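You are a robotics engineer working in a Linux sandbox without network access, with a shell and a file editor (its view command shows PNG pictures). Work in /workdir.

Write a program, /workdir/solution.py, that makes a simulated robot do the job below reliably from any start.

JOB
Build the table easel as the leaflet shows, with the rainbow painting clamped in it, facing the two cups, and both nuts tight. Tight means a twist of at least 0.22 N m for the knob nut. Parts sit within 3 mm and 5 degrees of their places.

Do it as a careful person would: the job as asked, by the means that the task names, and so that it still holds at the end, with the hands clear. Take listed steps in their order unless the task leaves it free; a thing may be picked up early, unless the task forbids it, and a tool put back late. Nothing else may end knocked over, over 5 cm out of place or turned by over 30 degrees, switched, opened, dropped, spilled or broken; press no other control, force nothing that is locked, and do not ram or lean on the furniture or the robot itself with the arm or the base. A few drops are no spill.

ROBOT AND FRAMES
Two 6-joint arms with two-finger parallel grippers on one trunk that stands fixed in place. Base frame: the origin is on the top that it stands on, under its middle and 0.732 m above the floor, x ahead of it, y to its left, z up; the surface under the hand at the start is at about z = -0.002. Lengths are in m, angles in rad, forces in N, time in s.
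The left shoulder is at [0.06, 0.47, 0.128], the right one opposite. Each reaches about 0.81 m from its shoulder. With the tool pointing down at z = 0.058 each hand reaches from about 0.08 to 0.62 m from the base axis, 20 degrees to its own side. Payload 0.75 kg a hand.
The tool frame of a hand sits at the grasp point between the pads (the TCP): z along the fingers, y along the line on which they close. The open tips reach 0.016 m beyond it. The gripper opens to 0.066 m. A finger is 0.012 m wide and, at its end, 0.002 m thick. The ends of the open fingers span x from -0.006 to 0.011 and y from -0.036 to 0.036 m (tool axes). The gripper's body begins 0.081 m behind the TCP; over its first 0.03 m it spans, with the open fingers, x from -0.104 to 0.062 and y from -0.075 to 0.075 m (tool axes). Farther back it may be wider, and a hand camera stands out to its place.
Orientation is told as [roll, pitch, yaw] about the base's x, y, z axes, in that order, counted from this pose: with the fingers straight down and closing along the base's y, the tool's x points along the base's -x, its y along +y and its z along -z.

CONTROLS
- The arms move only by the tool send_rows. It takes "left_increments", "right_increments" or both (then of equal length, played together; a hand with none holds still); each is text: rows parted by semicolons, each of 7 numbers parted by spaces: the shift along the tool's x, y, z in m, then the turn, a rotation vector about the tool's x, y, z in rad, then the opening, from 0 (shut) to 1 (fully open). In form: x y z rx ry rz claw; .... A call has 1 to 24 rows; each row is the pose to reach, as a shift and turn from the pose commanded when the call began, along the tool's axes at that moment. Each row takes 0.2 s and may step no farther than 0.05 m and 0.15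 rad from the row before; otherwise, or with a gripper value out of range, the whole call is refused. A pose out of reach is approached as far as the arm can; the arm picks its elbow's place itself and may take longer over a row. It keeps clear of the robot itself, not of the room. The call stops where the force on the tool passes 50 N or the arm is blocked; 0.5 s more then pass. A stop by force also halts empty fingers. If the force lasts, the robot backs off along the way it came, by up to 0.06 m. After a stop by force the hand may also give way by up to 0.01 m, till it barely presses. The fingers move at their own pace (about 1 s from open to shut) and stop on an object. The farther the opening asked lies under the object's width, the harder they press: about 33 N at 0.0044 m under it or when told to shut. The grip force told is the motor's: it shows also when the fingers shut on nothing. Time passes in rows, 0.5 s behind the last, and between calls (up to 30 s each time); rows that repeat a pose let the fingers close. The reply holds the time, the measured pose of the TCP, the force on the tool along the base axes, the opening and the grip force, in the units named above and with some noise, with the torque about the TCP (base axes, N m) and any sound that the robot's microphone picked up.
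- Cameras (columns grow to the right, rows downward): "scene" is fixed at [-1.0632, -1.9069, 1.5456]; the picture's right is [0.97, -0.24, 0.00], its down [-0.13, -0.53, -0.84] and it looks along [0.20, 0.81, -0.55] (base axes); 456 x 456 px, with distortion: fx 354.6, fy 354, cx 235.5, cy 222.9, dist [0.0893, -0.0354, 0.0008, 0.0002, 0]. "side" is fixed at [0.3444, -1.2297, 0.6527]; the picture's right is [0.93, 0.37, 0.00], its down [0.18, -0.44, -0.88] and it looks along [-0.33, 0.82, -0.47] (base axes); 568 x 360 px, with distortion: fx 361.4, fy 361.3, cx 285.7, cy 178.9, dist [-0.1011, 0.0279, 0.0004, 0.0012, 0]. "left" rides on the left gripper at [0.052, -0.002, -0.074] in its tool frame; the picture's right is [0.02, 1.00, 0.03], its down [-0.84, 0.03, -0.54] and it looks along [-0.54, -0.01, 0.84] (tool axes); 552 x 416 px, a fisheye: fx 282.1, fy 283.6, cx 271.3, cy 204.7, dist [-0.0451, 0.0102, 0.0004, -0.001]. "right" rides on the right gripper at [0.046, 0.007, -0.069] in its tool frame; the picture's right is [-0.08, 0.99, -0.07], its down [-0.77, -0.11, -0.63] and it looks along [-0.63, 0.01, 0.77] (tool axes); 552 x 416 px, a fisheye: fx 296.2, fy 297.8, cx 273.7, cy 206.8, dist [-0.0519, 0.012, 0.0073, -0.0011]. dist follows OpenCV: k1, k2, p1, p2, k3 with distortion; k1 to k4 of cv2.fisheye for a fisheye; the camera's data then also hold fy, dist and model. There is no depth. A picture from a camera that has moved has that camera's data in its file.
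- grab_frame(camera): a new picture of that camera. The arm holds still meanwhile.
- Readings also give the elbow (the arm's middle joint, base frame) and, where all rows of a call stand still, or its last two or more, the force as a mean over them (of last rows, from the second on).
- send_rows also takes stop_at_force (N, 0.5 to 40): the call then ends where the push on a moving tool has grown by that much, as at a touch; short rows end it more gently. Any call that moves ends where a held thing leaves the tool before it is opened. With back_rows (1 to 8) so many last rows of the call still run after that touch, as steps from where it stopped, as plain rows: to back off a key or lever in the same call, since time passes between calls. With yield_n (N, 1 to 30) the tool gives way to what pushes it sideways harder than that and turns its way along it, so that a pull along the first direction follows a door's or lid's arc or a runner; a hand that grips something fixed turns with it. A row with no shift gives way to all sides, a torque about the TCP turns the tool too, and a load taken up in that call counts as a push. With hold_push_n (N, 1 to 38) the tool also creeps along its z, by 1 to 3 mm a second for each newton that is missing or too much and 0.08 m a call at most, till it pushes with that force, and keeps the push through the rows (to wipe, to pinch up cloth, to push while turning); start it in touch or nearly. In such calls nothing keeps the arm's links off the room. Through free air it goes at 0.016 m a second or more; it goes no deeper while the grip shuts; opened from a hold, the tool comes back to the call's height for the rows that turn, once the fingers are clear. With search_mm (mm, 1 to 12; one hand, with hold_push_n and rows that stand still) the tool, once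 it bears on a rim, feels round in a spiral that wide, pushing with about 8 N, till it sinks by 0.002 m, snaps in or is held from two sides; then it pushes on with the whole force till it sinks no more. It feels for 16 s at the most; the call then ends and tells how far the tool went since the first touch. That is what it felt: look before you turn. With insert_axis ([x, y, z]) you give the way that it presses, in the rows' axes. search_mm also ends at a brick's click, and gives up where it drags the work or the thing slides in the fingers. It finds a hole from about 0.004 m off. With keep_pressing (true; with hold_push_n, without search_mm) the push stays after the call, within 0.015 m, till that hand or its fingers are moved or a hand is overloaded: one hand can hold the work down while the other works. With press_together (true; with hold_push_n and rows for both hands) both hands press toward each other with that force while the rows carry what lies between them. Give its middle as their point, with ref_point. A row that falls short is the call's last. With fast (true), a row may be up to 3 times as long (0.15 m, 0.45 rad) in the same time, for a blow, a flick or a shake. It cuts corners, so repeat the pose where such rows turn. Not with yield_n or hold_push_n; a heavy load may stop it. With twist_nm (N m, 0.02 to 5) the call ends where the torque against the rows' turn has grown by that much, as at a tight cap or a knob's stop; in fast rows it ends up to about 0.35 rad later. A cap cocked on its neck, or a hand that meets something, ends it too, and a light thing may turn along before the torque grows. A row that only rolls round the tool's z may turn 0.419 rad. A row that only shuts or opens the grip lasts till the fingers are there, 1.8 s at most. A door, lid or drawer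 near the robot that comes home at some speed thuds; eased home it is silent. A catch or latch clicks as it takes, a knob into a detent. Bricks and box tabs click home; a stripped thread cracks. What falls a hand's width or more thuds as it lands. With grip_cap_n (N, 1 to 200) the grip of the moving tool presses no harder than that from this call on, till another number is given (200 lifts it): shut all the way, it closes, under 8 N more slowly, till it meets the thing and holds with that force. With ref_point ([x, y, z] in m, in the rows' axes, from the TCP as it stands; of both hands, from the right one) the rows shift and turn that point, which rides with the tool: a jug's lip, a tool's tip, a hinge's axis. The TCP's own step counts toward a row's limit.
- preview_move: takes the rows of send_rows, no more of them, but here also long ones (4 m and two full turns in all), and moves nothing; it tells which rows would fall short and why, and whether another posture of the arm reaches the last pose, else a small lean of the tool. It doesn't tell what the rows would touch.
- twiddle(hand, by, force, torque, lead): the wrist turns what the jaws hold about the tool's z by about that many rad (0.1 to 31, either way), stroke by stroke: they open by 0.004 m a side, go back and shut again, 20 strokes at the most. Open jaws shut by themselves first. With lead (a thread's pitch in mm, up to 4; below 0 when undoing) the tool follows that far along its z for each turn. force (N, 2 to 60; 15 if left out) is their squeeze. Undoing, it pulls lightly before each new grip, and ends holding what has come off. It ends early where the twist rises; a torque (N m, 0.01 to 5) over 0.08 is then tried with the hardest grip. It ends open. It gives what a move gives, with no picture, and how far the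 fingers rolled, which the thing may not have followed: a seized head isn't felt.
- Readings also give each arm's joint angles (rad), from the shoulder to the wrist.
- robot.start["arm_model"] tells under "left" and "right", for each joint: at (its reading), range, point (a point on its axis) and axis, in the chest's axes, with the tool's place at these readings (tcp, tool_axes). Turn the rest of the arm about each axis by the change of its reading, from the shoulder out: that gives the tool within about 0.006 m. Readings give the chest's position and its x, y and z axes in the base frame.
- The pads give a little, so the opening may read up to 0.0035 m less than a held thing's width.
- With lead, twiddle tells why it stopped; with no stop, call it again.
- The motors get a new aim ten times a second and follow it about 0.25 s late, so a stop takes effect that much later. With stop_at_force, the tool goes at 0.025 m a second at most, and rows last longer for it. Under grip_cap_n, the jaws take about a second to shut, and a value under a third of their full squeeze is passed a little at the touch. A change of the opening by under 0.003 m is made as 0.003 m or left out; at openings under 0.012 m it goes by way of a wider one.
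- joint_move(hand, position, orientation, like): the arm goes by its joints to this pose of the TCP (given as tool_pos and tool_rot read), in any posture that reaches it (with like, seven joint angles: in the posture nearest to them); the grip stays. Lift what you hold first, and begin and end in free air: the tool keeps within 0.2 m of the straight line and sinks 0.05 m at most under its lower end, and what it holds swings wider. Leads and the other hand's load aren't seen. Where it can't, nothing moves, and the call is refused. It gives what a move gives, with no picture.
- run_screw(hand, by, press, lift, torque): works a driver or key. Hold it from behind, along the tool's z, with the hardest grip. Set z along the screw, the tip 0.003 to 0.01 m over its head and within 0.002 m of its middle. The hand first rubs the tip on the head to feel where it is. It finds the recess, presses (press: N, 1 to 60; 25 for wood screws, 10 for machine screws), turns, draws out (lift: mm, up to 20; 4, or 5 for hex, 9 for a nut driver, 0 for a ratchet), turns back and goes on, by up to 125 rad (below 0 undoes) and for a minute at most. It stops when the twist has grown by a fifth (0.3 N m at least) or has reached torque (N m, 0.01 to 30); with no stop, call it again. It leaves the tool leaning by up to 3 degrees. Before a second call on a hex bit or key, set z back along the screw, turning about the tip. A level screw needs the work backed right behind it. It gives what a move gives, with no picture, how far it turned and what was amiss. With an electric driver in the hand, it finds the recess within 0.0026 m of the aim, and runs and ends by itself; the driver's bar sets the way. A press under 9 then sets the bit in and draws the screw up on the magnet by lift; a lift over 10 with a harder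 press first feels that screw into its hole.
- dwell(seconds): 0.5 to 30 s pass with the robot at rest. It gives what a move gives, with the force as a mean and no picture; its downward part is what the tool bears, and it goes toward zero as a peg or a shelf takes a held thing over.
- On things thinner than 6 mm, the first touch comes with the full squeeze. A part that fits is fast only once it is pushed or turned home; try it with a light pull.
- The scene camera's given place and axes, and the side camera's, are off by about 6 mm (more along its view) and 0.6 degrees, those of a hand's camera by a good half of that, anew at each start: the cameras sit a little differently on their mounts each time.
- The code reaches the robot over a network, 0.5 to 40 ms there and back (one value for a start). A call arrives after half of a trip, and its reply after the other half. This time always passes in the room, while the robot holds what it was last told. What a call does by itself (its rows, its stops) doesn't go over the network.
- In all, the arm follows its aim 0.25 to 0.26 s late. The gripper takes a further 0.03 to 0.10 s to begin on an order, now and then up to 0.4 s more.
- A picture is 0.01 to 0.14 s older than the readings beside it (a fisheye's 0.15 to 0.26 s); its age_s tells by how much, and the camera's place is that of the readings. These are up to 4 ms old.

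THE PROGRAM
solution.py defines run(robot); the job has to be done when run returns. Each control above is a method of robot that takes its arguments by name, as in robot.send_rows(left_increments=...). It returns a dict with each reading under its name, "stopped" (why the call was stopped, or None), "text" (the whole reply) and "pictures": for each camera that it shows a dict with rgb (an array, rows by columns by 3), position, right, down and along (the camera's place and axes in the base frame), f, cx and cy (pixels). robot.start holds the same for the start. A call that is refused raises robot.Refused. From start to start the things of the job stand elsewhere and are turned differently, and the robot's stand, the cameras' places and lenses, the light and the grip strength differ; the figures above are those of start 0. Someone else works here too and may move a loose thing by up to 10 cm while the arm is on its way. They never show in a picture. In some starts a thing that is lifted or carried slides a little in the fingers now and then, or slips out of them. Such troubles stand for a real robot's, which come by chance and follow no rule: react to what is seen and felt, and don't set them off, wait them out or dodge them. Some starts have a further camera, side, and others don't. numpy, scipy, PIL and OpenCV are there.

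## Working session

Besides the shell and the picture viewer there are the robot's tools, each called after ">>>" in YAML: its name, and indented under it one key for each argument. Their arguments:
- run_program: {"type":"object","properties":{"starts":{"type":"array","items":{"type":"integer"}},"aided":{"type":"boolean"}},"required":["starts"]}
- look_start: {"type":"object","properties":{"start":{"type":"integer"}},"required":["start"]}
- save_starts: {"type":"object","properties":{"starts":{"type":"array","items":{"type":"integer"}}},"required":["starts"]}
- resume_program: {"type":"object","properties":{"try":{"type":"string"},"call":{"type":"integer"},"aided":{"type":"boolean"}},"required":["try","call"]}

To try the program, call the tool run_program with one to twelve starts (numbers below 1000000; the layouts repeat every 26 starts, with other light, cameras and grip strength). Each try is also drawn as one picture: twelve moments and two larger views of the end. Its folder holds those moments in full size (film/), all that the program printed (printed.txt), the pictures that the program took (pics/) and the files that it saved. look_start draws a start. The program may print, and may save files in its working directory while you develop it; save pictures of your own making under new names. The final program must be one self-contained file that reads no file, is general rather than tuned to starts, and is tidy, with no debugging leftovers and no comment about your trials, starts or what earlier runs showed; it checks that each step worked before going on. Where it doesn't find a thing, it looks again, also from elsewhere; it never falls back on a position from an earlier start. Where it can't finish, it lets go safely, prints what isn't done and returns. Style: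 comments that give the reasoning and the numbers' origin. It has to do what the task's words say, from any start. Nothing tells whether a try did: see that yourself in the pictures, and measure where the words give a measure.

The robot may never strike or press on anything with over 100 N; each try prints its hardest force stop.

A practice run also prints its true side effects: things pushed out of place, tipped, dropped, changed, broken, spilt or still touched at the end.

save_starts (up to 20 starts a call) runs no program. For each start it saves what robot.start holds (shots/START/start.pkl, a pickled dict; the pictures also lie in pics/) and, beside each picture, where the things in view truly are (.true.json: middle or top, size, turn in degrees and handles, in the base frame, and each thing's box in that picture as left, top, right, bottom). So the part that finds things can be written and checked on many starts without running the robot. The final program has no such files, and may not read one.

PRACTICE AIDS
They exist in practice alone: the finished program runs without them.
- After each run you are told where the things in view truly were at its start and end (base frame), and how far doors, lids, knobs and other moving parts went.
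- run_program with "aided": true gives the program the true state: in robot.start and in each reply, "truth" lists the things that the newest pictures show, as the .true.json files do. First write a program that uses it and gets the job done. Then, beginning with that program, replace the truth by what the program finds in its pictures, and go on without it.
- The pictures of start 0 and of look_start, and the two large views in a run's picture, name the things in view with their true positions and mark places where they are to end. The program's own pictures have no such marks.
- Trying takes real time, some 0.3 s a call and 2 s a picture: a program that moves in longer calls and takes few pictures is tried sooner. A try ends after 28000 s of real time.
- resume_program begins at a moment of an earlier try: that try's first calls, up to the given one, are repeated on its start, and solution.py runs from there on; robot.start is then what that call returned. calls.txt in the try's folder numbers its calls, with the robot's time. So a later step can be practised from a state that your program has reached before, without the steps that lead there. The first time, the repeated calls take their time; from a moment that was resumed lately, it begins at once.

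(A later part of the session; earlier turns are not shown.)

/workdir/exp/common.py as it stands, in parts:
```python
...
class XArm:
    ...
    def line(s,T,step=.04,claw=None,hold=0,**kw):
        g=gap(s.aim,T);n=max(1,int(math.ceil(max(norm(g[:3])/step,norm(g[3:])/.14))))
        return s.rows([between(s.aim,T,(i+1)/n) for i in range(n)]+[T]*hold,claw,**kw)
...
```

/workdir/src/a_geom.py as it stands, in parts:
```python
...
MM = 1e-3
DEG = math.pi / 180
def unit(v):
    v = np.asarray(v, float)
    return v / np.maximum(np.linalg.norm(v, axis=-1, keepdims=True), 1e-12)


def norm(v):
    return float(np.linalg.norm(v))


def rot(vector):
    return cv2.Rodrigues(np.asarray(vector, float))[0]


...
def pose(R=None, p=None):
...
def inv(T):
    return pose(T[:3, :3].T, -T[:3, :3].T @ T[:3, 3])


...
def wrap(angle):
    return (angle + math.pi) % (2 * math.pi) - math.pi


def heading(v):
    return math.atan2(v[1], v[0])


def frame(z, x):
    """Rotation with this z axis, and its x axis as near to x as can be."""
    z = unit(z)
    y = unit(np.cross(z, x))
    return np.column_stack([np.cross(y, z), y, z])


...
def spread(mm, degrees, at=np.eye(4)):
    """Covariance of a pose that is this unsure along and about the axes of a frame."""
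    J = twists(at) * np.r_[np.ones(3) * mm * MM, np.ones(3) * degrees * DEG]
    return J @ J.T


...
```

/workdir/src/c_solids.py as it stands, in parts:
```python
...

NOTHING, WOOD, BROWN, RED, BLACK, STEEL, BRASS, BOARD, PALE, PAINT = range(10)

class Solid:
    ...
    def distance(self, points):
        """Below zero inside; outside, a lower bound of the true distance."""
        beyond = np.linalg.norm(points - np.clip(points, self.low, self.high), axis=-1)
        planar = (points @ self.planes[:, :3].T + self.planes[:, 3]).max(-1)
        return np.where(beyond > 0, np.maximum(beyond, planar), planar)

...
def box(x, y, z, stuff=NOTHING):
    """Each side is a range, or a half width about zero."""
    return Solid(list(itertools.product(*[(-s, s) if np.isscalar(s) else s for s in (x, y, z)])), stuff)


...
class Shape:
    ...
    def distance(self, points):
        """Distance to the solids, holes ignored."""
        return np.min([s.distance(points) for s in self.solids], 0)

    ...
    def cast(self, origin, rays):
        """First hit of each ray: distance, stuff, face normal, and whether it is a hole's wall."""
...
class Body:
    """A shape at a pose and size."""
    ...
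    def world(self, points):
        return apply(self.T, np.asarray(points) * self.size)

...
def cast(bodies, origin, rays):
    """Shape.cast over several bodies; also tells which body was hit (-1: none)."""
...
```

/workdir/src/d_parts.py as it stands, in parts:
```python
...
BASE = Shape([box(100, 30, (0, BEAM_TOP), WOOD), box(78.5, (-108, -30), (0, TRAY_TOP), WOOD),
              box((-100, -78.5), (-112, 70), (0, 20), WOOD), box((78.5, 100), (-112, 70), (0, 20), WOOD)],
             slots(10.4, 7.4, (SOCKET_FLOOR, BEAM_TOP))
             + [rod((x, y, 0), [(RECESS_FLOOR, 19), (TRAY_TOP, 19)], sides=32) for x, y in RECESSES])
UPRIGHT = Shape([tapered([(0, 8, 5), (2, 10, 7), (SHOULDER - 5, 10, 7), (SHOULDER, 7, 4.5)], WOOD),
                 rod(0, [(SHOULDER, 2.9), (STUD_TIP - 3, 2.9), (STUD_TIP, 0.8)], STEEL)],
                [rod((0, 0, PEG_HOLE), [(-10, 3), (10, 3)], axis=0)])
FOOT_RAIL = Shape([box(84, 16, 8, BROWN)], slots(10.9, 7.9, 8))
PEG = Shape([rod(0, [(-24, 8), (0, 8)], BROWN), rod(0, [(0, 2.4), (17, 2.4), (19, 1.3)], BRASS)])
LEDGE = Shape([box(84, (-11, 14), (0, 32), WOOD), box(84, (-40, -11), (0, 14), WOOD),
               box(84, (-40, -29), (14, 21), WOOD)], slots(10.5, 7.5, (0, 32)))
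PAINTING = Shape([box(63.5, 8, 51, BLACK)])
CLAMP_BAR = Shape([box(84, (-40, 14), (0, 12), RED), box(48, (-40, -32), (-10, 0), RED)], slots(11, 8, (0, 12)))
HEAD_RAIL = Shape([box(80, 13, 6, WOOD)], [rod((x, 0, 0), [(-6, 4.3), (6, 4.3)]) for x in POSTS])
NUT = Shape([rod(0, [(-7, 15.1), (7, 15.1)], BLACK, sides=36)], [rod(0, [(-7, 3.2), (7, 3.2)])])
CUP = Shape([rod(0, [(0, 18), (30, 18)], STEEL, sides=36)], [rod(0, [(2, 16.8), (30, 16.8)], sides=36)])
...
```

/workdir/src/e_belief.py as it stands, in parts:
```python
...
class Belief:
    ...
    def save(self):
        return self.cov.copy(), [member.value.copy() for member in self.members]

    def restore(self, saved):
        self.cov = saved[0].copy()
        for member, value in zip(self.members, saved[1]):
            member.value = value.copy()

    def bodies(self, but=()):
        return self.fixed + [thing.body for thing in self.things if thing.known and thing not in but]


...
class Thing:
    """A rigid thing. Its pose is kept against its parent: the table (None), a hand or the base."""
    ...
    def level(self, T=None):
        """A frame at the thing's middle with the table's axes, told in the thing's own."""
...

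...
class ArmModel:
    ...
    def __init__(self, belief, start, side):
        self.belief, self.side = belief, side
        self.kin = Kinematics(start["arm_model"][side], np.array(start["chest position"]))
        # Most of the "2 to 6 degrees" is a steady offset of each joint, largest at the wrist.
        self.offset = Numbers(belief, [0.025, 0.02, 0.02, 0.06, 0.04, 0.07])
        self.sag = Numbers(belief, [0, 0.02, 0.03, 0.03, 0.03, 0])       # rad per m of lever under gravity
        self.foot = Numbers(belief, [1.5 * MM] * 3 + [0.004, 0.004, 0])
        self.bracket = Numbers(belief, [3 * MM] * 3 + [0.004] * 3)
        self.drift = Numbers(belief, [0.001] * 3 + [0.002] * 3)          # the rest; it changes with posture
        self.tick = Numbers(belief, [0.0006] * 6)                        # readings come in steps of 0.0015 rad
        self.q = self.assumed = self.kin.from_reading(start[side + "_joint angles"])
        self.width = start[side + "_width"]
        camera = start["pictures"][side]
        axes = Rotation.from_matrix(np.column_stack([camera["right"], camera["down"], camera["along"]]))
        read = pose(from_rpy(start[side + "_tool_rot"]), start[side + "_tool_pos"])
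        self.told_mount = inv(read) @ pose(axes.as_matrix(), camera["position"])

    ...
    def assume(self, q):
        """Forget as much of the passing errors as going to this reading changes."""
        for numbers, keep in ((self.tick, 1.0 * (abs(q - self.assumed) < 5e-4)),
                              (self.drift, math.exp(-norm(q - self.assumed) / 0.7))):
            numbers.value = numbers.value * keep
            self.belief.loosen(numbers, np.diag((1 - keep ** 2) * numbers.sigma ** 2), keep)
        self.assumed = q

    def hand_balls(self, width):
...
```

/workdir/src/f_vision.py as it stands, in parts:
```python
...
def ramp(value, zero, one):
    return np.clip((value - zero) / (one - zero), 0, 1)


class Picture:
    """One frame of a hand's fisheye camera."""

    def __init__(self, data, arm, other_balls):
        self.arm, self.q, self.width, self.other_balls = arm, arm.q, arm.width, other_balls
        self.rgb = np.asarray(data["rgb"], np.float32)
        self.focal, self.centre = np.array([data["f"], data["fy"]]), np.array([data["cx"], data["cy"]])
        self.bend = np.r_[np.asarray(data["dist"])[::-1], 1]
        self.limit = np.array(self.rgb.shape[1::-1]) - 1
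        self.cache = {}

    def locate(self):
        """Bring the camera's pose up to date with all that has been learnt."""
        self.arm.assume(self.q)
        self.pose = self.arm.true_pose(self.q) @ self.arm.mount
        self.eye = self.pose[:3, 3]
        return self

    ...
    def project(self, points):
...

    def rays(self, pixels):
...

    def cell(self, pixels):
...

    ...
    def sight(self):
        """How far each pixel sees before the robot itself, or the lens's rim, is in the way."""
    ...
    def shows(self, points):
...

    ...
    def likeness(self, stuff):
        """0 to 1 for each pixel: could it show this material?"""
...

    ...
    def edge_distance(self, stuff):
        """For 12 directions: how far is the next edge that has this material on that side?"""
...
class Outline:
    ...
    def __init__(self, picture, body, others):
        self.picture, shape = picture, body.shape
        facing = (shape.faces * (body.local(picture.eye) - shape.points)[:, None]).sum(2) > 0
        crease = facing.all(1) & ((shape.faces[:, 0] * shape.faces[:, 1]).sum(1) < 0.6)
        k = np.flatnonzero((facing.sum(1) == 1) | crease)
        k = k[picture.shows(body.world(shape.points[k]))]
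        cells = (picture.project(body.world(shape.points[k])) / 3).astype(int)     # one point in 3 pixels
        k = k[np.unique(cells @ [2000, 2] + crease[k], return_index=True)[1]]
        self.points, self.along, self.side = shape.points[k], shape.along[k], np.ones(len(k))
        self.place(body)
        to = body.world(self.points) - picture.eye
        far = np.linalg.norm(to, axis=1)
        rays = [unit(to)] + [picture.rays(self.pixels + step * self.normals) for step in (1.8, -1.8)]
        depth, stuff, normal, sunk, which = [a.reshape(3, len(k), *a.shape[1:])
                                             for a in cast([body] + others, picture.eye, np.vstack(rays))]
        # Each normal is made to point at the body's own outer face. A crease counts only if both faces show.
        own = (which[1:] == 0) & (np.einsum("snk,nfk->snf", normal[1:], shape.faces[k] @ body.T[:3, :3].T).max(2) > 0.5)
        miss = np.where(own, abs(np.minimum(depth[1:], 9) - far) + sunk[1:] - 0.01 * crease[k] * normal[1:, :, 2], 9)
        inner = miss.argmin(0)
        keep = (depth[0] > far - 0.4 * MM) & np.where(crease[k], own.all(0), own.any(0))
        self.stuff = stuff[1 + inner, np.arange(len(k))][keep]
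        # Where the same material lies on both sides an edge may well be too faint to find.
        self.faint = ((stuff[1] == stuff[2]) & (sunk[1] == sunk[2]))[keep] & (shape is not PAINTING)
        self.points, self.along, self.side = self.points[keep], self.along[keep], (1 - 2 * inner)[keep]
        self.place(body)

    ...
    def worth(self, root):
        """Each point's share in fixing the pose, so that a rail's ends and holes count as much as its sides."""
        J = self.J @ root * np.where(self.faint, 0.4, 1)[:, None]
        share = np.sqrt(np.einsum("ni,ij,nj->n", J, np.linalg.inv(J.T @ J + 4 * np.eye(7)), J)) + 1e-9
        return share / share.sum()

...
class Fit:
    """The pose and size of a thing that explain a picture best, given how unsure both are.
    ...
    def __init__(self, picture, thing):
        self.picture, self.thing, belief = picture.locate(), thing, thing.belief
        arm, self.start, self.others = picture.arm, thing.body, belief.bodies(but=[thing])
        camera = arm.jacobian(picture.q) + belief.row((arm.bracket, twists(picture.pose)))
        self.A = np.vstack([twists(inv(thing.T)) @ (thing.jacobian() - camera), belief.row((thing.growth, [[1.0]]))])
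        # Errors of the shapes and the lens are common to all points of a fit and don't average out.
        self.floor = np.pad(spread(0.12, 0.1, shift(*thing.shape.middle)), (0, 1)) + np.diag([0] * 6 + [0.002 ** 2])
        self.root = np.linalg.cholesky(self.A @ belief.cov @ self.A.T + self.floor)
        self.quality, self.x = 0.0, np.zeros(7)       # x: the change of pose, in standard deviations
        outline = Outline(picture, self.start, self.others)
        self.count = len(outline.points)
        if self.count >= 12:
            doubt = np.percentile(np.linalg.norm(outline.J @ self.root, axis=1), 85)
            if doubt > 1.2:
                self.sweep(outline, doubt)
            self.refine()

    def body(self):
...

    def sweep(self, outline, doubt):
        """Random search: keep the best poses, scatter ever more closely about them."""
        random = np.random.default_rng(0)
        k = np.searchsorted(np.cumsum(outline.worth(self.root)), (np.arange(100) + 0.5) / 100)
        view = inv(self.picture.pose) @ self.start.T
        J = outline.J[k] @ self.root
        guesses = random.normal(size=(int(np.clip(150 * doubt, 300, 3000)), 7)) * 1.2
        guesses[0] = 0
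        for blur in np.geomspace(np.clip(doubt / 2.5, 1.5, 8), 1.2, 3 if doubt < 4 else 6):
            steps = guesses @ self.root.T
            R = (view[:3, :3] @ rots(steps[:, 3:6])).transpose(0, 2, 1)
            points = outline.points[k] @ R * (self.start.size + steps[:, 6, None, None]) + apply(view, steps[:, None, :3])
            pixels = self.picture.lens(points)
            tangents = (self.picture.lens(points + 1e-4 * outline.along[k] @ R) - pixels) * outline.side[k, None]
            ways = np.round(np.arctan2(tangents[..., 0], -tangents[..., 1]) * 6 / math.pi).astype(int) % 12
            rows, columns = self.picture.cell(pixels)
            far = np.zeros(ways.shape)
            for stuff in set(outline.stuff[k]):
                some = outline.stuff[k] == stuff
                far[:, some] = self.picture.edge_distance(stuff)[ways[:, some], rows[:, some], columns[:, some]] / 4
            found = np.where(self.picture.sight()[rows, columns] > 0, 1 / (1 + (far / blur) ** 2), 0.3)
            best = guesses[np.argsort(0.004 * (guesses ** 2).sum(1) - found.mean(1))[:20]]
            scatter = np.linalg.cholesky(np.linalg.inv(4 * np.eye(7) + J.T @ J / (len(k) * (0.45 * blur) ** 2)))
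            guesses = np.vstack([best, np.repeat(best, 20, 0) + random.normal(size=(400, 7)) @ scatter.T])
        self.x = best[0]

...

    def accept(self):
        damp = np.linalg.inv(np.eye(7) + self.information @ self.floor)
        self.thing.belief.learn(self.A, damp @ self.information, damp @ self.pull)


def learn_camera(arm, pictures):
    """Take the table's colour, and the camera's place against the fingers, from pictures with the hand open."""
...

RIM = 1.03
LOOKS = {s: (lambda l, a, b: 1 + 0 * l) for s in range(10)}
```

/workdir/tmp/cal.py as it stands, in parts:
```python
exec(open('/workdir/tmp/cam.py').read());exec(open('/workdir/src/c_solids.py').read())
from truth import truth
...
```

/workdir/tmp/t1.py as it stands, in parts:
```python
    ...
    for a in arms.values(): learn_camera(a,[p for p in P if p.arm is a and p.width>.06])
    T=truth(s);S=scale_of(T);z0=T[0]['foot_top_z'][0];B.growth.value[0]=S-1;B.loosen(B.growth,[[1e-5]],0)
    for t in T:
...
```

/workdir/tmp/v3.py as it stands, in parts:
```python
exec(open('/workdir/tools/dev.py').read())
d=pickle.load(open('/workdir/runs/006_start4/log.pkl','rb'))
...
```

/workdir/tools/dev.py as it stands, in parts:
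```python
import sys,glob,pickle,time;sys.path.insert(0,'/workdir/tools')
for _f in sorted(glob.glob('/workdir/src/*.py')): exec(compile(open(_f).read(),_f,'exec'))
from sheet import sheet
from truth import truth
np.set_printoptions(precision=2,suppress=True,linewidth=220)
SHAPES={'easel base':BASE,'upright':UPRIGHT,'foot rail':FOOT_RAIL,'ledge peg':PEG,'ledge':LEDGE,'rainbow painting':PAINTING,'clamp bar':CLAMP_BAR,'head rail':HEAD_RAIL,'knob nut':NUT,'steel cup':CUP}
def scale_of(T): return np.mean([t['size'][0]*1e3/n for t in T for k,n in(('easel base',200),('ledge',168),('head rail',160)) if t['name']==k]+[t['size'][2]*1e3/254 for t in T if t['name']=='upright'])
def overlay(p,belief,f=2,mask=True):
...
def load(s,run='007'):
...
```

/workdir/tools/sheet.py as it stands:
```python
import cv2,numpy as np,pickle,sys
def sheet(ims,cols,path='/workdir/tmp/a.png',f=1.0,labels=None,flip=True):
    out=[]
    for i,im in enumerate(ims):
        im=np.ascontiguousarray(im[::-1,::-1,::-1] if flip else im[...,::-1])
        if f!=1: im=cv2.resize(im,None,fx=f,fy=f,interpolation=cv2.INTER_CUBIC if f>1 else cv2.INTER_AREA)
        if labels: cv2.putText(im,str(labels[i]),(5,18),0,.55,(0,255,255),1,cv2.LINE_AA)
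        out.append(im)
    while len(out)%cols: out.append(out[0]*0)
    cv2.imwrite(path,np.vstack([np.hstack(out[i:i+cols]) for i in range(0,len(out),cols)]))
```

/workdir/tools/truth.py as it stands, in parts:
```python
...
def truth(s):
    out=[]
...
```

View /workdir/tmp/a.png

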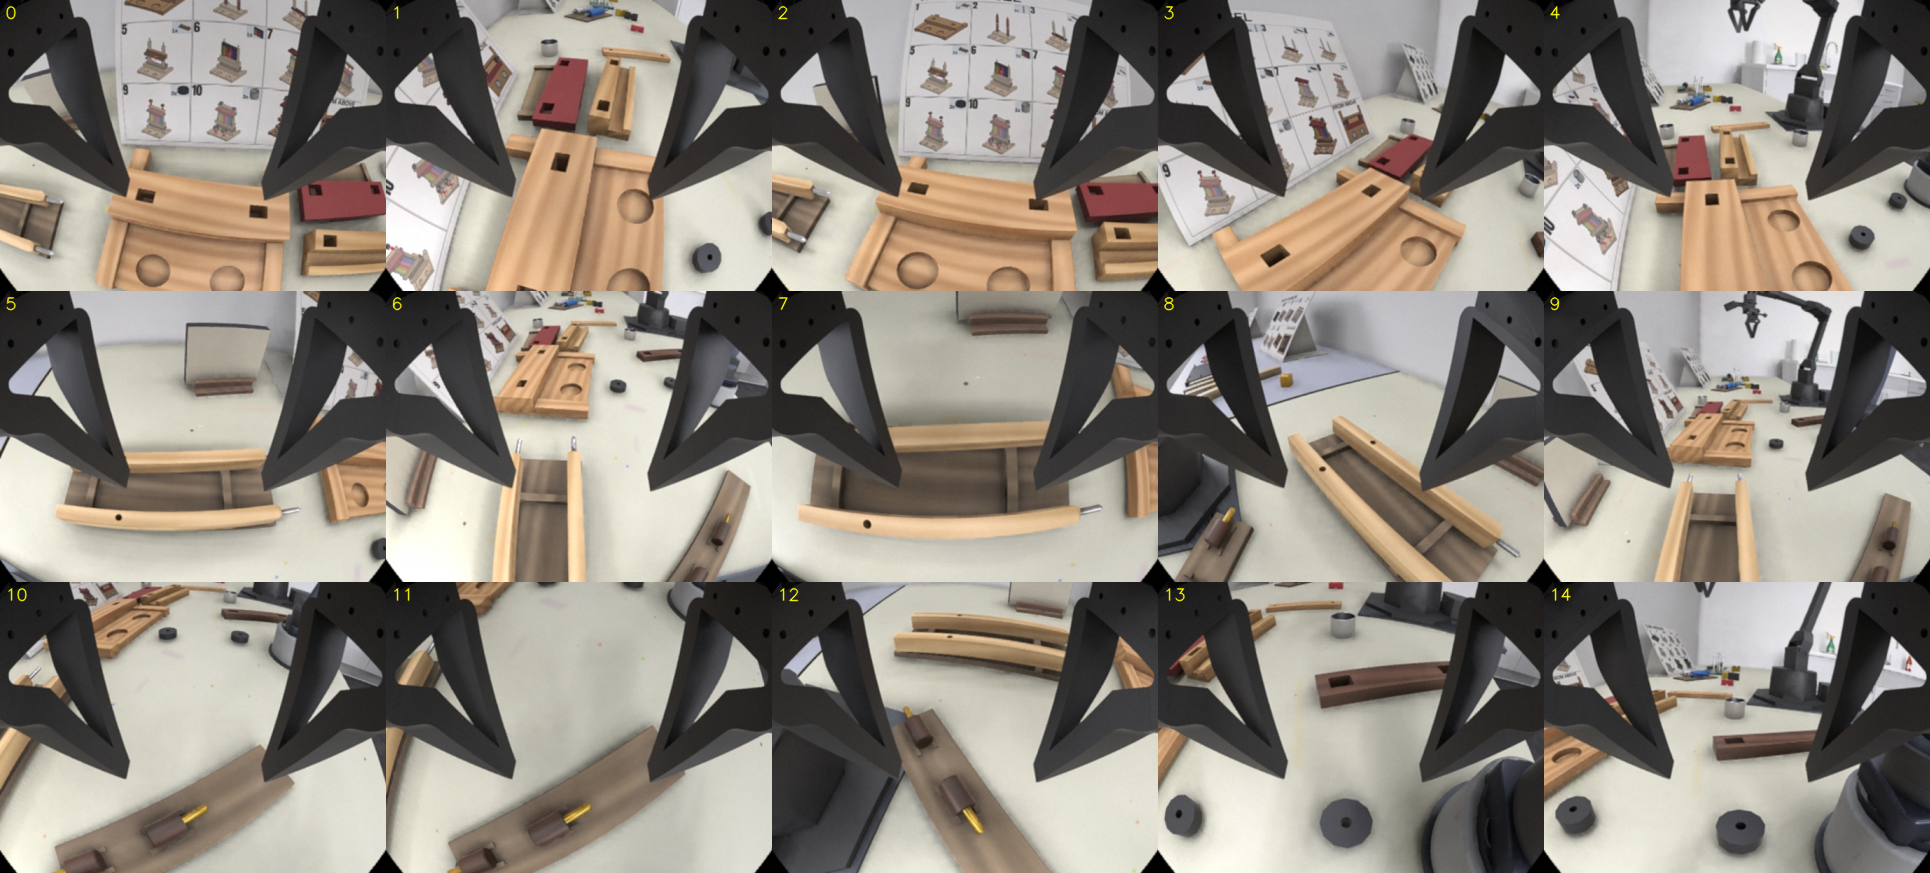

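```bash
cd /workdir && python - <<'E'
import re
def sub(path,a,b):
    s=open(path).read();assert s.count(a)==1,(path,a,s.count(a));open(path,'w').write(s.replace(a,b))
open('tools/ed.py','w').write('''def sub(path,a,b):
    import glob
    path=glob.glob('/workdir/src/'+path+'*')[0] if '/' not in path else path
    s=open(path).read();assert s.count(a)==1,(path,a,s.count(a));open(path,'w').write(s.replace(a,b))
''')
sub('src/c_solids.py','NOTHING, WOOD, BROWN, RED, BLACK, STEEL, BRASS, BOARD, PALE, PAINT = range(10)','NOTHING, WOOD, BROWN, RED, BLACK, STEEL, YELLOW, BLUE, PALE = range(9)')
sub('src/d_parts.py','(19, 1.3)], BRASS)','(19, 1.3)], YELLOW)')
sub('src/d_parts.py','PAINTING = Shape([box(63.5, 8, 51, BLACK)])','''PAINTING = Shape([box(63.5, 7.8, 51, BLACK), box(63.5, (7.8, 8), 51, PALE), box(63.5, (-8, -7.8), (34, 51), BLACK)]
                 + [box(x, (-8, -7.8), (-51, 34), hue)
                    for x, hue in (((-63.5, -21), YELLOW), ((-21, 25), RED), ((25, 63.5), BLUE))])''')
sub('src/f_vision.py','''

RIM = 1.03
LOOKS = {s: (lambda l, a, b: 1 + 0 * l) for s in range(10)}
''','')
sub('src/f_vision.py','''class Picture:
    """One frame of a hand's fisheye camera."""
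''','''# The materials by brightness, red over green and green over blue (see Picture.tones). The ramps end at
# the extremes measured on lit and shaded faces, and begin about half way to the nearest other material.
LOOKS = {
    WOOD: lambda light, rg, gb: ramp(rg + gb, 0.12, 0.24) * ramp(rg, 0.55, 0.45) * ramp(light, -1.1, -0.75),
    BROWN: lambda light, rg, gb: ramp(rg, 0.04, 0.11) * ramp(rg, 0.5, 0.38) * ramp(light, -0.2, -0.4),
    RED: lambda light, rg, gb: ramp(rg, 0.3, 0.5),
    BLACK: lambda light, rg, gb: ramp(light, -0.35, -0.6) * ramp(abs(rg), 0.2, 0.1) * ramp(gb, 0.25, 0.12),
    STEEL: lambda light, rg, gb: ramp(abs(rg), 0.2, 0.1) * ramp(abs(gb + 0.04), 0.28, 0.17),
    YELLOW: lambda light, rg, gb: ramp(gb, 0.25, 0.42),
    BLUE: lambda light, rg, gb: ramp(np.minimum(gb, rg + gb), -0.2, -0.35),
    PALE: lambda light, rg, gb: ramp(abs(rg), 0.16, 0.08) * ramp(abs(gb), 0.3, 0.18) * ramp(light, -1.0, -0.7),
}
RIM = 1.03      # rad from the lens's axis; beyond it the corners are black


class Picture:
    """One frame of a hand's fisheye camera."""
''')
sub('src/f_vision.py','''        own = (which[1:] == 0) & (np.einsum("snk,nfk->snf", normal[1:], shape.faces[k] @ body.T[:3, :3].T).max(2) > 0.5)
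        miss = np.where(own, abs(np.minimum(depth[1:], 9) - far) + sunk[1:] - 0.01 * crease[k] * normal[1:, :, 2], 9)
''','''        miss = abs(np.minimum(depth[1:], 9) - far)
        own = np.einsum("snk,nfk->snf", normal[1:], shape.faces[k] @ body.T[:3, :3].T).max(2) > 0.5
        own = (which[1:] == 0) & (own | (miss < 0.02 * far) & ~crease[k])
        miss = np.where(own, miss + sunk[1:] - 0.01 * crease[k] * normal[1:, :, 2], 9)
''')
sub('src/f_vision.py','''        # Where the same material lies on both sides an edge may well be too faint to find.
        self.faint = ((stuff[1] == stuff[2]) & (sunk[1] == sunk[2]))[keep] & (shape is not PAINTING)
''','''        # Where the same material lies on both sides an edge may well be too faint to find. The table is pale.
        stuff[stuff == NOTHING] = PALE
        self.faint = ((stuff[1] == stuff[2]) & (sunk[1] == sunk[2]))[keep]
''')
sub('src/f_vision.py','''        guesses = random.normal(size=(int(np.clip(150 * doubt, 300, 3000)), 7)) * 1.2
        guesses[0] = 0
''','''        n = int(np.clip(150 * doubt, 300, 3000))
        guesses = random.normal(size=(n, 7)) * 1.4 * np.linspace(0, 1, n)[:, None] ** 0.4
''')
sub('src/f_vision.py','''    def accept(self):
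''','''    def colour_match(self):
        """The share of the thing's visible faces that look like their material."""
        picture, pixels = self.picture, self.outline.pixels
        random = np.random.default_rng(0)
        a, b = pixels[random.integers(len(pixels), size=(2, 300))]
        pixels = a + random.random((300, 1)) * (b - a)
        depth, stuff, _, sunk, which = cast([self.body()] + self.others, picture.eye, picture.rays(pixels))
        shown = (which == 0) & ~sunk & (depth < picture.sight()[picture.cell(pixels)])
        alike = sum(picture.likeness(s)[picture.cell(pixels[shown & (stuff == s)])].sum() for s in set(stuff[shown]))
        return (alike + 1) / (shown.sum() + 1)

    def accept(self):
''')
E
cat > src/g_find.py <<'E'


# ----------------------------------------------------------------------------
# Finding things on the table
# ----------------------------------------------------------------------------

class Rest:
    """A way for a shape to lie: which of its axes is up, and the mm between it and the table.

    rough says how unsure that is (mm of height, degrees of tilt); turns is how often its outline
    repeats in a full turn (0: it is round).
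    """

    def __init__(self, shape, up=Z, lift=0, rough=(0.3, 0.3), turns=1):
        self.shape, self.rough, self.turns = shape, rough, turns
        self.R = frame(up, X if abs(up[0]) < 0.9 else Z).T
        self.lift = lift * MM - ((shape.corners - shape.middle) @ self.R[2]).min()
        # Its edges as seen from straight above: place, inward direction and material.
        tops = shape.faces @ self.R[2] > 0.05
        k = np.flatnonzero(tops.sum(1) == 1)
        inward = -unit(shape.faces[k, tops[k].argmin(1)] @ self.R.T * [1, 1, 0])
        to = shape.points[k] + 0.6 * MM * inward @ self.R - 99 * self.R[2]
        depth, stuff, _, _ = shape.cast(99 * self.R[2], unit(to))
        shown = abs(depth - np.linalg.norm(to, axis=1)) < 4 * MM
        points, inward = (shape.points[k][shown] - shape.middle) @ self.R.T, inward[shown]
        J = np.c_[inward[:, :2], np.cross(points, inward)[:, 2] / shape.radius]
        share = np.sqrt(np.einsum("ni,ij,nj->n", J, np.linalg.inv(J.T @ J + np.eye(3)), J))
        k = np.searchsorted(np.cumsum(share) / share.sum(), (np.arange(48) + 0.5) / 48)
        self.points, self.stuff, self.ways = points[k], stuff[shown][k], np.arctan2(inward[k, 1], inward[k, 0])

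    def at(self, xy, yaw, size):
        R = rot(yaw * Z) @ self.R
        return pose(R, np.r_[xy, self.lift * size] - R @ self.shape.middle * size)

    def put(self, thing, T, mm, degrees):
        doubt = (mm, mm, self.rough[0]), (self.rough[1], self.rough[1], degrees if self.turns else 0.1)
        thing.put(T, spread(*doubt, thing.level(T)))


class Chart:
    """Pictures laid over a grid on the table. What lies at the chosen height adds up; the rest smears out."""

    def __init__(self, pictures, low, high, cell=2.5 * MM):
        self.pictures, self.cell, self.layers = pictures, cell, {}
        self.grid = np.moveaxis(np.mgrid[low[0]:high[0]:cell, low[1]:high[1]:cell], 0, -1).astype(np.float32)

    def views(self, height):
        """For each picture: its pixel for each cell, the cells it shows from near enough, and their distance."""
        points = np.dstack([self.grid, np.full(self.grid.shape[:2], height)])
        for picture in self.pictures:
            pixels = picture.locate().project(points)
            far = np.linalg.norm(points - picture.eye, axis=2)
            shown = far < np.minimum(picture.sight()[picture.cell(pixels)], 2.1 * (picture.eye[2] - height))
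            yield picture, pixels, shown, far[shown]

    def edges(self, stuff, height):
        """For 12 directions, 0 to 1 in each cell: is there an edge with the material on that side?"""
        if (stuff, height) not in self.layers:
            weights = np.ones(self.grid.shape[:2], np.float32)
            total = np.array([0.15 * weights] * 12)
            for picture, pixels, shown, far in self.views(height):
                along_x, along_y = [g[shown] for g in np.gradient(pixels, axis=(0, 1))]
                cells, weight = picture.cell(pixels[shown]), far ** -3
                weights[shown] += weight
                for i, angle in enumerate(np.arange(12) * math.pi / 6):
                    tangent = math.cos(angle) * along_y - math.sin(angle) * along_x
                    way = np.round(np.arctan2(tangent[:, 0], -tangent[:, 1]) * 6 / math.pi).astype(int) % 12
                    off = picture.edge_distance(stuff)[(way, *cells)] * far / (4 * picture.focal[0] * 1.2 * self.cell)
                    total[i][shown] += weight / (1 + off ** 2)
            self.layers[stuff, height] = total / weights
        return self.layers[stuff, height]

    def candidates(self, rest, size, most):
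        """The poses at which a resting shape's outline fits best, with their scores."""
        heights = np.round((rest.points[:, 2] + rest.lift) * size / (4 * MM)) * 4 * MM
        pad, (rows, columns) = int(rest.shape.radius * size / self.cell) + 1, self.grid.shape[:2]
        layers = {key: np.pad(self.edges(*key), ((0, 0), (pad, pad), (pad, pad))) for key in set(zip(rest.stuff, heights))}
        yaws = np.arange(0, 2 * math.pi / rest.turns, min(0.2, 2.2 / pad)) if rest.turns else [0]
        peaks = []
        for yaw in yaws:
            score = np.zeros((rows, columns), np.float32)
            places = np.round(rest.points @ rot(yaw * Z).T * size / self.cell).astype(int) + pad
            ways = np.round((rest.ways + yaw) * 6 / math.pi).astype(int) % 12
            for (i, j, _), way, *key in zip(places, ways, rest.stuff, heights):
                score += layers[tuple(key)][way, i:i + rows, j:j + columns]
            top = np.flatnonzero(score >= cv2.dilate(score, np.ones((9, 9))))
            peaks += [(score.flat[k] / len(ways), self.grid.reshape(-1, 2)[k], yaw)
                      for k in top[np.argsort(-score.flat[top])[:most]]]
        chosen = []
        for score, xy, yaw in sorted(peaks, key=lambda peak: -peak[0]):
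            if len(chosen) < most and all(norm(xy - p) > 10 * self.cell or abs(wrap(yaw - a)) > 0.7 for _, p, a in chosen):
                chosen.append((score, xy, yaw))
        return [(score, rest, rest.at(xy, yaw, size)) for score, xy, yaw in chosen]


def prominence(picture, body):
    """How much of a body a picture shows, and how large."""
    points = body.world(body.shape.points[::len(body.shape.points) // 40])
    return picture.locate().shows(points).mean() ** 2 / norm(body.middle - picture.eye)


def examine(thing, pictures, most=4):
    """Fit a thing in the pictures that show it best and learn from them. Tells, from 0 to 1, how well it fits."""
    found = total = 0.0
    for picture in sorted(pictures, key=lambda p: -prominence(p, thing.body))[:most]:
        fit = Fit(picture, thing)
        if fit.count >= 12:
            found, total = found + fit.count * fit.quality * fit.colour_match(), total + fit.count
            if found < 0.3 * total:
                break
            if fit.quality > 0.55:
                fit.accept()
    return found / (total + 8)


def choose(thing, candidates, pictures, mm=4, least=0.5):
    """Try the candidate poses in turn and keep the best, if it fits well enough."""
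    belief = thing.belief
    before, best = belief.save(), (least, None)
    for score, rest, T in candidates:
        core = Body(thing.shape, T, belief.size).middle
        if all(body.distance(core) > 0 for body in belief.bodies(but=[thing])):
            rest.put(thing, T, mm, min(8, mm * MM / thing.shape.radius / DEG))
            quality = examine(thing, pictures)
            LOG(thing.name, "cand", round(float(score), 2), (core * 1e3).round(), round(heading(T[:3, :3] @ rest.R[0]) / DEG), round(quality, 2))
            if quality > best[0]:
                best = quality, belief.save()
            belief.restore(before)
    if best[1]:
        belief.restore(best[1])
    return best[0] if best[1] else 0
E
python - <<'E'
import sys;sys.path.insert(0,'/workdir/tools')
from ed import sub
sub('e_','''        return self.cov.copy(), [member.value.copy() for member in self.members]

    def restore(self, saved):
        self.cov = saved[0].copy()
        for member, value in zip(self.members, saved[1]):
            member.value = value.copy()
''','''        return self.cov.copy(), [dict(vars(member)) for member in self.members]

    def restore(self, saved):
        self.cov = saved[0].copy()
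        for member, state in zip(self.members, saved[1]):
            vars(member).update(state)
''')
sub('e_','self.q = self.assumed = self.kin','self.q = self.drift.q = self.kin')
sub('e_','''(abs(q - self.assumed) < 5e-4)),
                              (self.drift, math.exp(-norm(q - self.assumed) / 0.7))):''','''(abs(q - self.drift.q) < 5e-4)),
                              (self.drift, math.exp(-norm(q - self.drift.q) / 0.7))):''')
sub('e_','        self.assumed = q\n','        self.drift.q = q\n')
sub('f_','''        self.arm.assume(self.q)
        self.pose =''','''        self.pose =''')
sub('f_','''        self.picture, self.thing, belief = picture.locate(), thing, thing.belief
''','''        picture.arm.assume(picture.q)
        self.picture, self.thing, belief = picture.locate(), thing, thing.belief
''')
sub('/workdir/tools/dev.py','from sheet import sheet','VERB=0\ndef LOG(*a):\n    if VERB: print(*a)\nfrom sheet import sheet')
E
cat > tmp/t2.py <<'E'
exec(open('/workdir/tools/dev.py').read())
VERB=int(sys.argv[3])
out=[]
LOW,HIGH=(-.03,-.72),(.72,.66)
RESTS={'easel base':[Rest(BASE)],'clamp bar':[Rest(CLAMP_BAR,lift=-1,rough=(3,5))],'ledge':[Rest(LEDGE)],'foot rail':[Rest(FOOT_RAIL,turns=2)],
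 'rainbow painting':[Rest(PAINTING,lift=5,rough=(4,1)),Rest(PAINTING,Y,2,(3,4),2),Rest(PAINTING,-Y,2,(3,4))],
 'upright':[Rest(UPRIGHT,X,14,(4,3)),Rest(UPRIGHT,X,2,(4,3))],'head rail':[Rest(HEAD_RAIL,turns=2)],'knob nut':[Rest(NUT,turns=0)],'steel cup':[Rest(CUP,turns=0)],'ledge peg':[Rest(PEG,X,8,(1.5,1))]}
for s in eval(sys.argv[1]):
    t0=time.time();B,arms,P=load(s)
    for a in arms.values(): learn_camera(a,[p for p in P if p.arm is a and p.width>.06])
    Q=[p for p in P if p.width>.06]
    base=Thing(B,'easel base',BASE)
    C=sorted([(c,p) for p in Q for c in Chart([p],LOW,HIGH,.006).candidates(RESTS['easel base'][0],1,2)],key=lambda c:-c[0][0])[:6]
    c0=B.cov.copy()
    q=choose(base,[c for c,p in C],Q,30)
    print('start',s,'base',q,B.size,scale_of(truth(s)),round(time.time()-t0))
    B.cov=c0.copy();RESTS['easel base'][0].put(base,base.T,30,8);print(examine(base,Q,8),B.size)
    TT=truth(s)+[t for p in P for t in p.truth];z0=TT[0]['foot_top_z'][0];line=[]
    for n,rests in list(RESTS.items())[1:]:
        t0=time.time();ch=Chart(Q,LOW,HIGH)
        k=2 if n in('upright','knob nut','steel cup','ledge peg') else 1
        C=sorted([c for r in rests for c in ch.candidates(r,B.size,5*k)],key=lambda c:-c[0]);t1=time.time()
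        for i in range(k):
            th=Thing(B,n,SHAPES[n]);q=choose(th,C,Q)
            e=min([norm(th.body.middle+z0*Z-t['centre']) for t in TT if t['name']==n]+[9])
            line.append('%s %.2f %.0fmm'%(n[:7],q,e*1e3))
        line[-1]+=' (%.0f+%.0fs)'%(t1-t0,time.time()-t1)
    print('  ',' | '.join(line))
    out+=[overlay(P[i],B) for i in(2,10)]
sheet(out,4,f=.45,path=sys.argv[2])
E
export OMP_NUM_THREADS=1 OPENBLAS_NUM_THREADS=1; python tmp/t2.py "[8]" tmp/a.png 1
```

```text
easel base cand 0.75 [360.  78.  18.] -102 0.92
easel base cand 0.69 [372.  72.  18.] -97 0.92
easel base cand 0.63 [336.  84.  18.] 77 0.42
easel base cand 0.61 [354.  90.  18.] -97 0.92
easel base cand 0.59 [348.  72.  18.] 82 0.42
easel base cand 0.57 [360.  66.  18.] -97 0.92
start 8 base 0.9243123026810475 0.9466382870837996 0.9449884701912261 3
0.9197275928105122 0.9482393530167449
clamp bar cand 0.76 [ 312. -452.    9.] -156 0.76
clamp bar cand 0.68 [ 312. -452.    9.] 26 0.56
clamp bar cand 0.42 [ 340. -440.    9.] 26 0.23
clamp bar cand 0.36 [ 285. -468.    9.] 30 0.23
clamp bar cand 0.32 [ 285. -470.    9.] -149 0.21
ledge cand 0.87 [248. 390.  15.] 59 0.88
ledge cand 0.67 [245. 393.  15.] -119 0.53
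ledge cand 0.63 [322. 108.  15.] -100 0.56
ledge cand 0.62 [325. 108.  15.] 82 0.55
ledge cand 0.62 [368. 105.  15.] 78 0.55
foot rail cand 0.78 [ 117. -120.    8.] 88 0.84
foot rail cand 0.67 [370. 363.   8.] 88 0.4
foot rail cand 0.66 [417. 360.   8.] 88 0.42
foot rail cand 0.59 [368. 292.   8.] 88 0.29
foot rail cand 0.58 [ 270. -162.    8.] 73 0.43
rainbow painting cand 0.77 [515. 270.   9.] 102 0.86
rainbow painting cand 0.54 [525. 282.   9.] 8 0.64
rainbow painting cand 0.53 [ 345. -630.   53.] -128 0.17
rainbow painting cand 0.53 [ 360. -608.   53.] -120 0.1
rainbow painting cand 0.52 [380. 375.  53.] 85 0.15
rainbow painting cand 0.52 [500. 290.  53.] 89 0.19
rainbow painting cand 0.52 [382. 375.  53.] -92 0.06
rainbow painting cand 0.51 [ 375. -630.    9.] 61 0.3
rainbow painting cand 0.5 [400. 270.   9.] 89 0.14
rainbow painting cand 0.49 [585. 117.   9.] 163 0.27
rainbow painting cand 0.38 [ 123. -517.    9.] -92 0.46
rainbow painting cand 0.36 [333. 393.   9.] -92 0.04
rainbow painting cand 0.33 [ 123. -425.    9.] -88 0.16
rainbow painting cand 0.33 [ 355. -663.    9.] 61 0.12
rainbow painting cand 0.32 [ 123. -470.    9.] -88 0.38
upright cand 0.83 [387. 338.  23.] -92 0.92
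upright cand 0.83 [433. 345.  23.] 90 0.82
upright cand 0.77 [440. 347.  11.] 90 0.84
upright cand 0.69 [393. 340.  11.] -92 0.9
upright cand 0.68 [433. 320.  23.] -90 0.72
upright cand 0.67 [387. 365.  23.] 87 0.82
upright cand 0.66 [435. 325.  11.] -95 0.72
upright cand 0.64 [387. 333.  11.] 93 0.63
upright cand 0.64 [390. 340.  23.] 85 0.65
upright cand 0.62 [385. 368.  11.] 87 0.8
upright cand 0.61 [433. 363.  11.] -98 0.18
upright cand 0.6 [430. 360.  23.] -95 0.51
upright cand 0.6 [398. 387.  11.] -103 0.27
upright cand 0.59 [417. 235.  23.] 77 0.18
upright cand 0.59 [385. 303.  23.] 85 0.55
upright cand 0.58 [363. 338.  11.] 87 0.42
upright cand 0.83 [432. 345.  23.] 90 0.82
upright cand 0.77 [440. 348.  11.] 90 0.82
upright cand 0.69 [392. 340.  11.] -92 0.0
upright cand 0.68 [433. 320.  23.] -90 0.72
upright cand 0.66 [435. 325.  11.] -95 0.71
upright cand 0.64 [387. 333.  11.] 93 0.13
upright cand 0.62 [385. 368.  11.] 87 0.07
upright cand 0.61 [432. 362.  11.] -98 0.42
upright cand 0.6 [430. 360.  23.] -95 0.54
upright cand 0.6 [397. 387.  11.] -103 0.28
upright cand 0.59 [418. 235.  23.] 77 0.18
upright cand 0.58 [363. 338.  11.] 87 0.42
head rail cand 0.81 [ 132. -345.    6.] 8 0.8
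head rail cand 0.68 [440. 365.   6.] 89 0.11
head rail cand 0.65 [440. 410.   6.] 89 0.28
knob nut cand 0.87 [192. 155.   7.] 0 0.83
knob nut cand 0.86 [183. -65.   7.] 0 0.75
knob nut cand 0.62 [428. 455.   7.] 0 0.17
knob nut cand 0.58 [ 157. -697.    7.] 0 0.42
knob nut cand 0.52 [373. 455.   7.] 0 0.17
knob nut cand 0.52 [ 127. -710.    7.] 0 0.37
knob nut cand 0.51 [ 300. -692.    7.] 0 0.17
knob nut cand 0.86 [183. -65.   7.] 0 0.75
knob nut cand 0.62 [428. 455.   7.] 0 0.18
knob nut cand 0.58 [ 157. -697.    7.] 0 0.39
knob nut cand 0.52 [373. 455.   7.] 0 0.2
knob nut cand 0.52 [ 127. -710.    7.] 0 0.41
knob nut cand 0.51 [ 300. -692.    7.] 0 0.18
steel cup cand 0.87 [ 273. -340.   14.] 0 0.85
steel cup cand 0.82 [ 470. -305.   14.] 0 0.85
steel cup cand 0.6 [417. 450.  14.] 0 0.09
steel cup cand 0.59 [515.  30.  14.] 0 0.39
steel cup cand 0.57 [ 415. -627.   14.] 0 0.25
steel cup cand 0.56 [ 150. -688.   14.] 0 0.4
steel cup cand 0.54 [192. 165.  14.] 0 0.42
steel cup cand 0.53 [18. -5. 14.] 0 0.43
steel cup cand 0.82 [ 470. -305.   14.] 0 0.85
steel cup cand 0.6 [417. 450.  14.] 0 0.08
steel cup cand 0.59 [515.  30.  14.] 0 0.42
steel cup cand 0.57 [ 415. -627.   14.] 0 0.25
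steel cup cand 0.56 [ 150. -688.   14.] 0 0.38
steel cup cand 0.54 [192. 165.  14.] 0 0.4
steel cup cand 0.53 [18. -5. 14.] 0 0.41
ledge peg cand 0.73 [ 265. -222.   15.] -108 0.71
ledge peg cand 0.7 [ 292. -112.   15.] 80 0.72
ledge peg cand 0.59 [287. 435.  15.] -108 0.32
ledge peg cand 0.57 [280. 438.  15.] 69 0.13
ledge peg cand 0.53 [230. 335.  15.] 46 0.22
ledge peg cand 0.51 [270. 405.  15.] 46 0.27
ledge peg cand 0.73 [ 265. -223.   15.] -108 0.71
ledge peg cand 0.59 [287. 435.  15.] -108 0.36
ledge peg cand 0.57 [280. 438.  15.] 69 0.12
ledge peg cand 0.53 [230. 335.  15.] 46 0.33
ledge peg cand 0.51 [270. 405.  15.] 46 0.2
   clamp b 0.76 3mm (1+0s) | ledge 0.88 4mm (1+1s) | foot ra 0.84 0mm (1+1s) | rainbow 0.86 6mm (4+1s) | upright 0.92 4mm | upright 0.82 4mm (3+3s) | head ra 0.80 2mm (0+0s) | knob nu 0.83 2mm | knob nu 0.75 2mm (0+1s) | steel c 0.85 2mm | steel c 0.85 4mm (0+1s) | ledge p 0.72 1mm | ledge p 0.71 2mm (1+1s)/workdir/src/f_vision.py:135: RuntimeWarning: overflow encountered in multiply
  maps.append(np.minimum(4 * cv2.distanceTransform(blank, cv2.DIST_L2, 3), 255).astype(np.uint8))
```

```bash
cd /workdir && python - <<'E'
import sys;sys.path.insert(0,'/workdir/tools')
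from ed import sub
sub('f_','np.minimum(4 * cv2.distanceTransform(blank, cv2.DIST_L2, 3), 255).astype(np.uint8))','(4 * np.minimum(cv2.distanceTransform(blank, cv2.DIST_L2, 3), 63)).astype(np.uint8))')
sub('g_','''        core = Body(thing.shape, T, belief.size).middle
        if all(body.distance(core) > 0 for body in belief.bodies(but=[thing])):
''','''        core = Body(thing.shape, T, belief.size).middle
        points = Body(thing.shape, T, belief.size).world(thing.shape.points[::5])
        if all((body.distance(points) < 0).mean() < 0.15 for body in belief.bodies(but=[thing])):
''')
E
export OMP_NUM_THREADS=1 OPENBLAS_NUM_THREADS=1; python tmp/t2.py "range(6)" tmp/a.png 0 > tmp/o1.txt & python tmp/t2.py "range(6,12)" tmp/b.png 0 > tmp/o2.txt; wait; cat tmp/o1.txt tmp/o2.txt | sed 's/ ([0-9]*+[0-9]*s)//g'
```

```text
start 0 base 0.9247390096761062 0.9641376866914212 0.9691991938507686 3
0.9190760659668982 0.9632422275863326
   clamp b 0.88 1mm | ledge 0.95 2mm | foot ra 0.78 3mm | rainbow 0.72 2mm | upright 0.95 1mm | upright 0.87 2mm | head ra 0.87 5mm | knob nu 0.80 3mm | knob nu 0.80 1mm | steel c 0.78 4mm | steel c 0.78 4mm | ledge p 0.63 2mm | ledge p 0.58 2mm
start 1 base 0.8816028327431229 0.9769603890163001 0.970773997000375 3
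0.8737617375500377 0.9677456107206626
   clamp b 0.82 1mm | ledge 0.95 3mm | foot ra 0.89 2mm | rainbow 0.67 2mm | upright 0.86 3mm | upright 0.85 3mm | head ra 0.80 2mm | knob nu 0.67 3mm | knob nu 0.00 370mm | steel c 0.88 2mm | steel c 0.87 3mm | ledge p 0.79 4mm | ledge p 0.59 5mm
start 2 base 0.9108813789137675 1.0304292400425914 1.0329912823397076 3
0.9038702344243003 1.0282001292188985
   clamp b 0.79 4mm | ledge 0.89 3mm | foot ra 0.83 2mm | rainbow 0.67 3mm | upright 0.87 2mm | upright 0.76 3mm | head ra 0.00 568mm | knob nu 0.73 3mm | knob nu 0.00 214mm | steel c 0.84 3mm | steel c 0.78 3mm | ledge p 0.80 3mm | ledge p 0.79 5mm
start 3 base 0.9171491535134549 1.022405743278143 1.0308008061492313 3
0.8976717686642045 1.0197126771000034
   clamp b 0.87 3mm | ledge 0.84 2mm | foot ra 0.79 4mm | rainbow 0.83 8mm | upright 0.89 4mm | upright 0.84 4mm | head ra 0.94 3mm | knob nu 0.67 2mm | knob nu 0.63 2mm | steel c 0.72 4mm | steel c 0.68 5mm | ledge p 0.82 4mm | ledge p 0.82 3mm
start 4 base 0.9326672847047028 1.0574149562487039 1.0511867266591675 3
0.9203785938114403 1.0487300476851176
   clamp b 0.78 6mm | ledge 0.90 6mm | foot ra 0.89 7mm | rainbow 0.78 8mm | upright 0.90 5mm | upright 0.87 5mm | head ra 0.92 5mm | knob nu 0.75 7mm | knob nu 0.75 6mm | steel c 0.83 7mm | steel c 0.77 6mm | ledge p 0.67 4mm | ledge p 0.00 321mm
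start 5 base 0.9447690566265763 1.0042609811116214 1.0050152793400824 3
0.9305114743714139 1.0002034469913061
   clamp b 0.79 9mm | ledge 0.93 8mm | foot ra 0.86 9mm | rainbow 0.83 14mm | upright 0.92 9mm | upright 0.95 9mm | head ra 0.92 8mm | knob nu 0.87 9mm | knob nu 0.78 9mm | steel c 0.77 9mm | steel c 0.70 9mm | ledge p 0.73 9mm | ledge p 0.00 440mm
start 6 base 0.9376579313196887 1.0528463924179434 1.0587768091488565 3
0.9121919066527507 1.0586418030690707
   clamp b 0.81 3mm | ledge 0.92 2mm | foot ra 0.90 3mm | rainbow 0.75 8mm | upright 0.92 5mm | upright 0.89 5mm | head ra 0.90 3mm | knob nu 0.83 2mm | knob nu 0.83 2mm | steel c 0.73 2mm | steel c 0.69 2mm | ledge p 0.79 4mm | ledge p 0.74 5mm
start 7 base 0.9495494784299803 0.9276138164297532 0.925793025871766 3
0.9351517529004278 0.9230764619372784
   clamp b 0.72 2mm | ledge 0.88 0mm | foot ra 0.83 2mm | rainbow 0.72 5mm | upright 0.95 5mm | upright 0.80 27mm | head ra 0.78 2mm | knob nu 0.85 1mm | knob nu 0.83 2mm | steel c 0.88 4mm | steel c 0.85 2mm | ledge p 0.77 4mm | ledge p 0.73 4mm
start 8 base 0.9243123026810475 0.9466382870837996 0.9449884701912261 3
0.9197275928105122 0.9482393530167449
   clamp b 0.76 3mm | ledge 0.88 4mm | foot ra 0.84 0mm | rainbow 0.86 6mm | upright 0.92 4mm | upright 0.82 4mm | head ra 0.80 2mm | knob nu 0.83 2mm | knob nu 0.75 2mm | steel c 0.85 2mm | steel c 0.85 4mm | ledge p 0.72 1mm | ledge p 0.71 2mm
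start 9 base 0.9146188397129096 1.010232625148183 1.0141801649793776 3
0.9023067859121636 1.0084487722958162
   clamp b 0.79 2mm | ledge 0.93 4mm | foot ra 0.81 4mm | rainbow 0.86 7mm | upright 0.93 4mm | upright 0.86 6mm | head ra 0.86 3mm | knob nu 0.78 5mm | knob nu 0.52 962mm | steel c 0.87 3mm | steel c 0.86 3mm | ledge p 0.84 3mm | ledge p 0.79 3mm
start 10 base 0.8885121442845624 0.9513851163071246 0.9488132733408324 3
0.8760245546079164 0.9438084164809992
   clamp b 0.78 9mm | ledge 0.90 8mm | foot ra 0.86 8mm | rainbow 0.88 7mm | upright 0.92 5mm | upright 0.78 9mm | head ra 0.84 12mm | knob nu 0.79 6mm | knob nu 0.77 5mm | steel c 0.88 11mm | steel c 0.83 11mm | ledge p 0.70 4mm | ledge p 0.70 4mm
start 11 base 0.9042278461952796 0.9610486320710606 0.9641839145106861 3
0.898026870833476 0.9608686084184325
   clamp b 0.81 2mm | ledge 0.86 4mm | foot ra 0.86 2mm | rainbow 0.80 4mm | upright 0.90 2mm | upright 0.85 3mm | head ra 0.91 3mm | knob nu 0.78 3mm | knob nu 0.75 3mm | steel c 0.82 2mm | steel c 0.80 3mm | ledge p 0.81 2mm | ledge p 0.77 3mm
```

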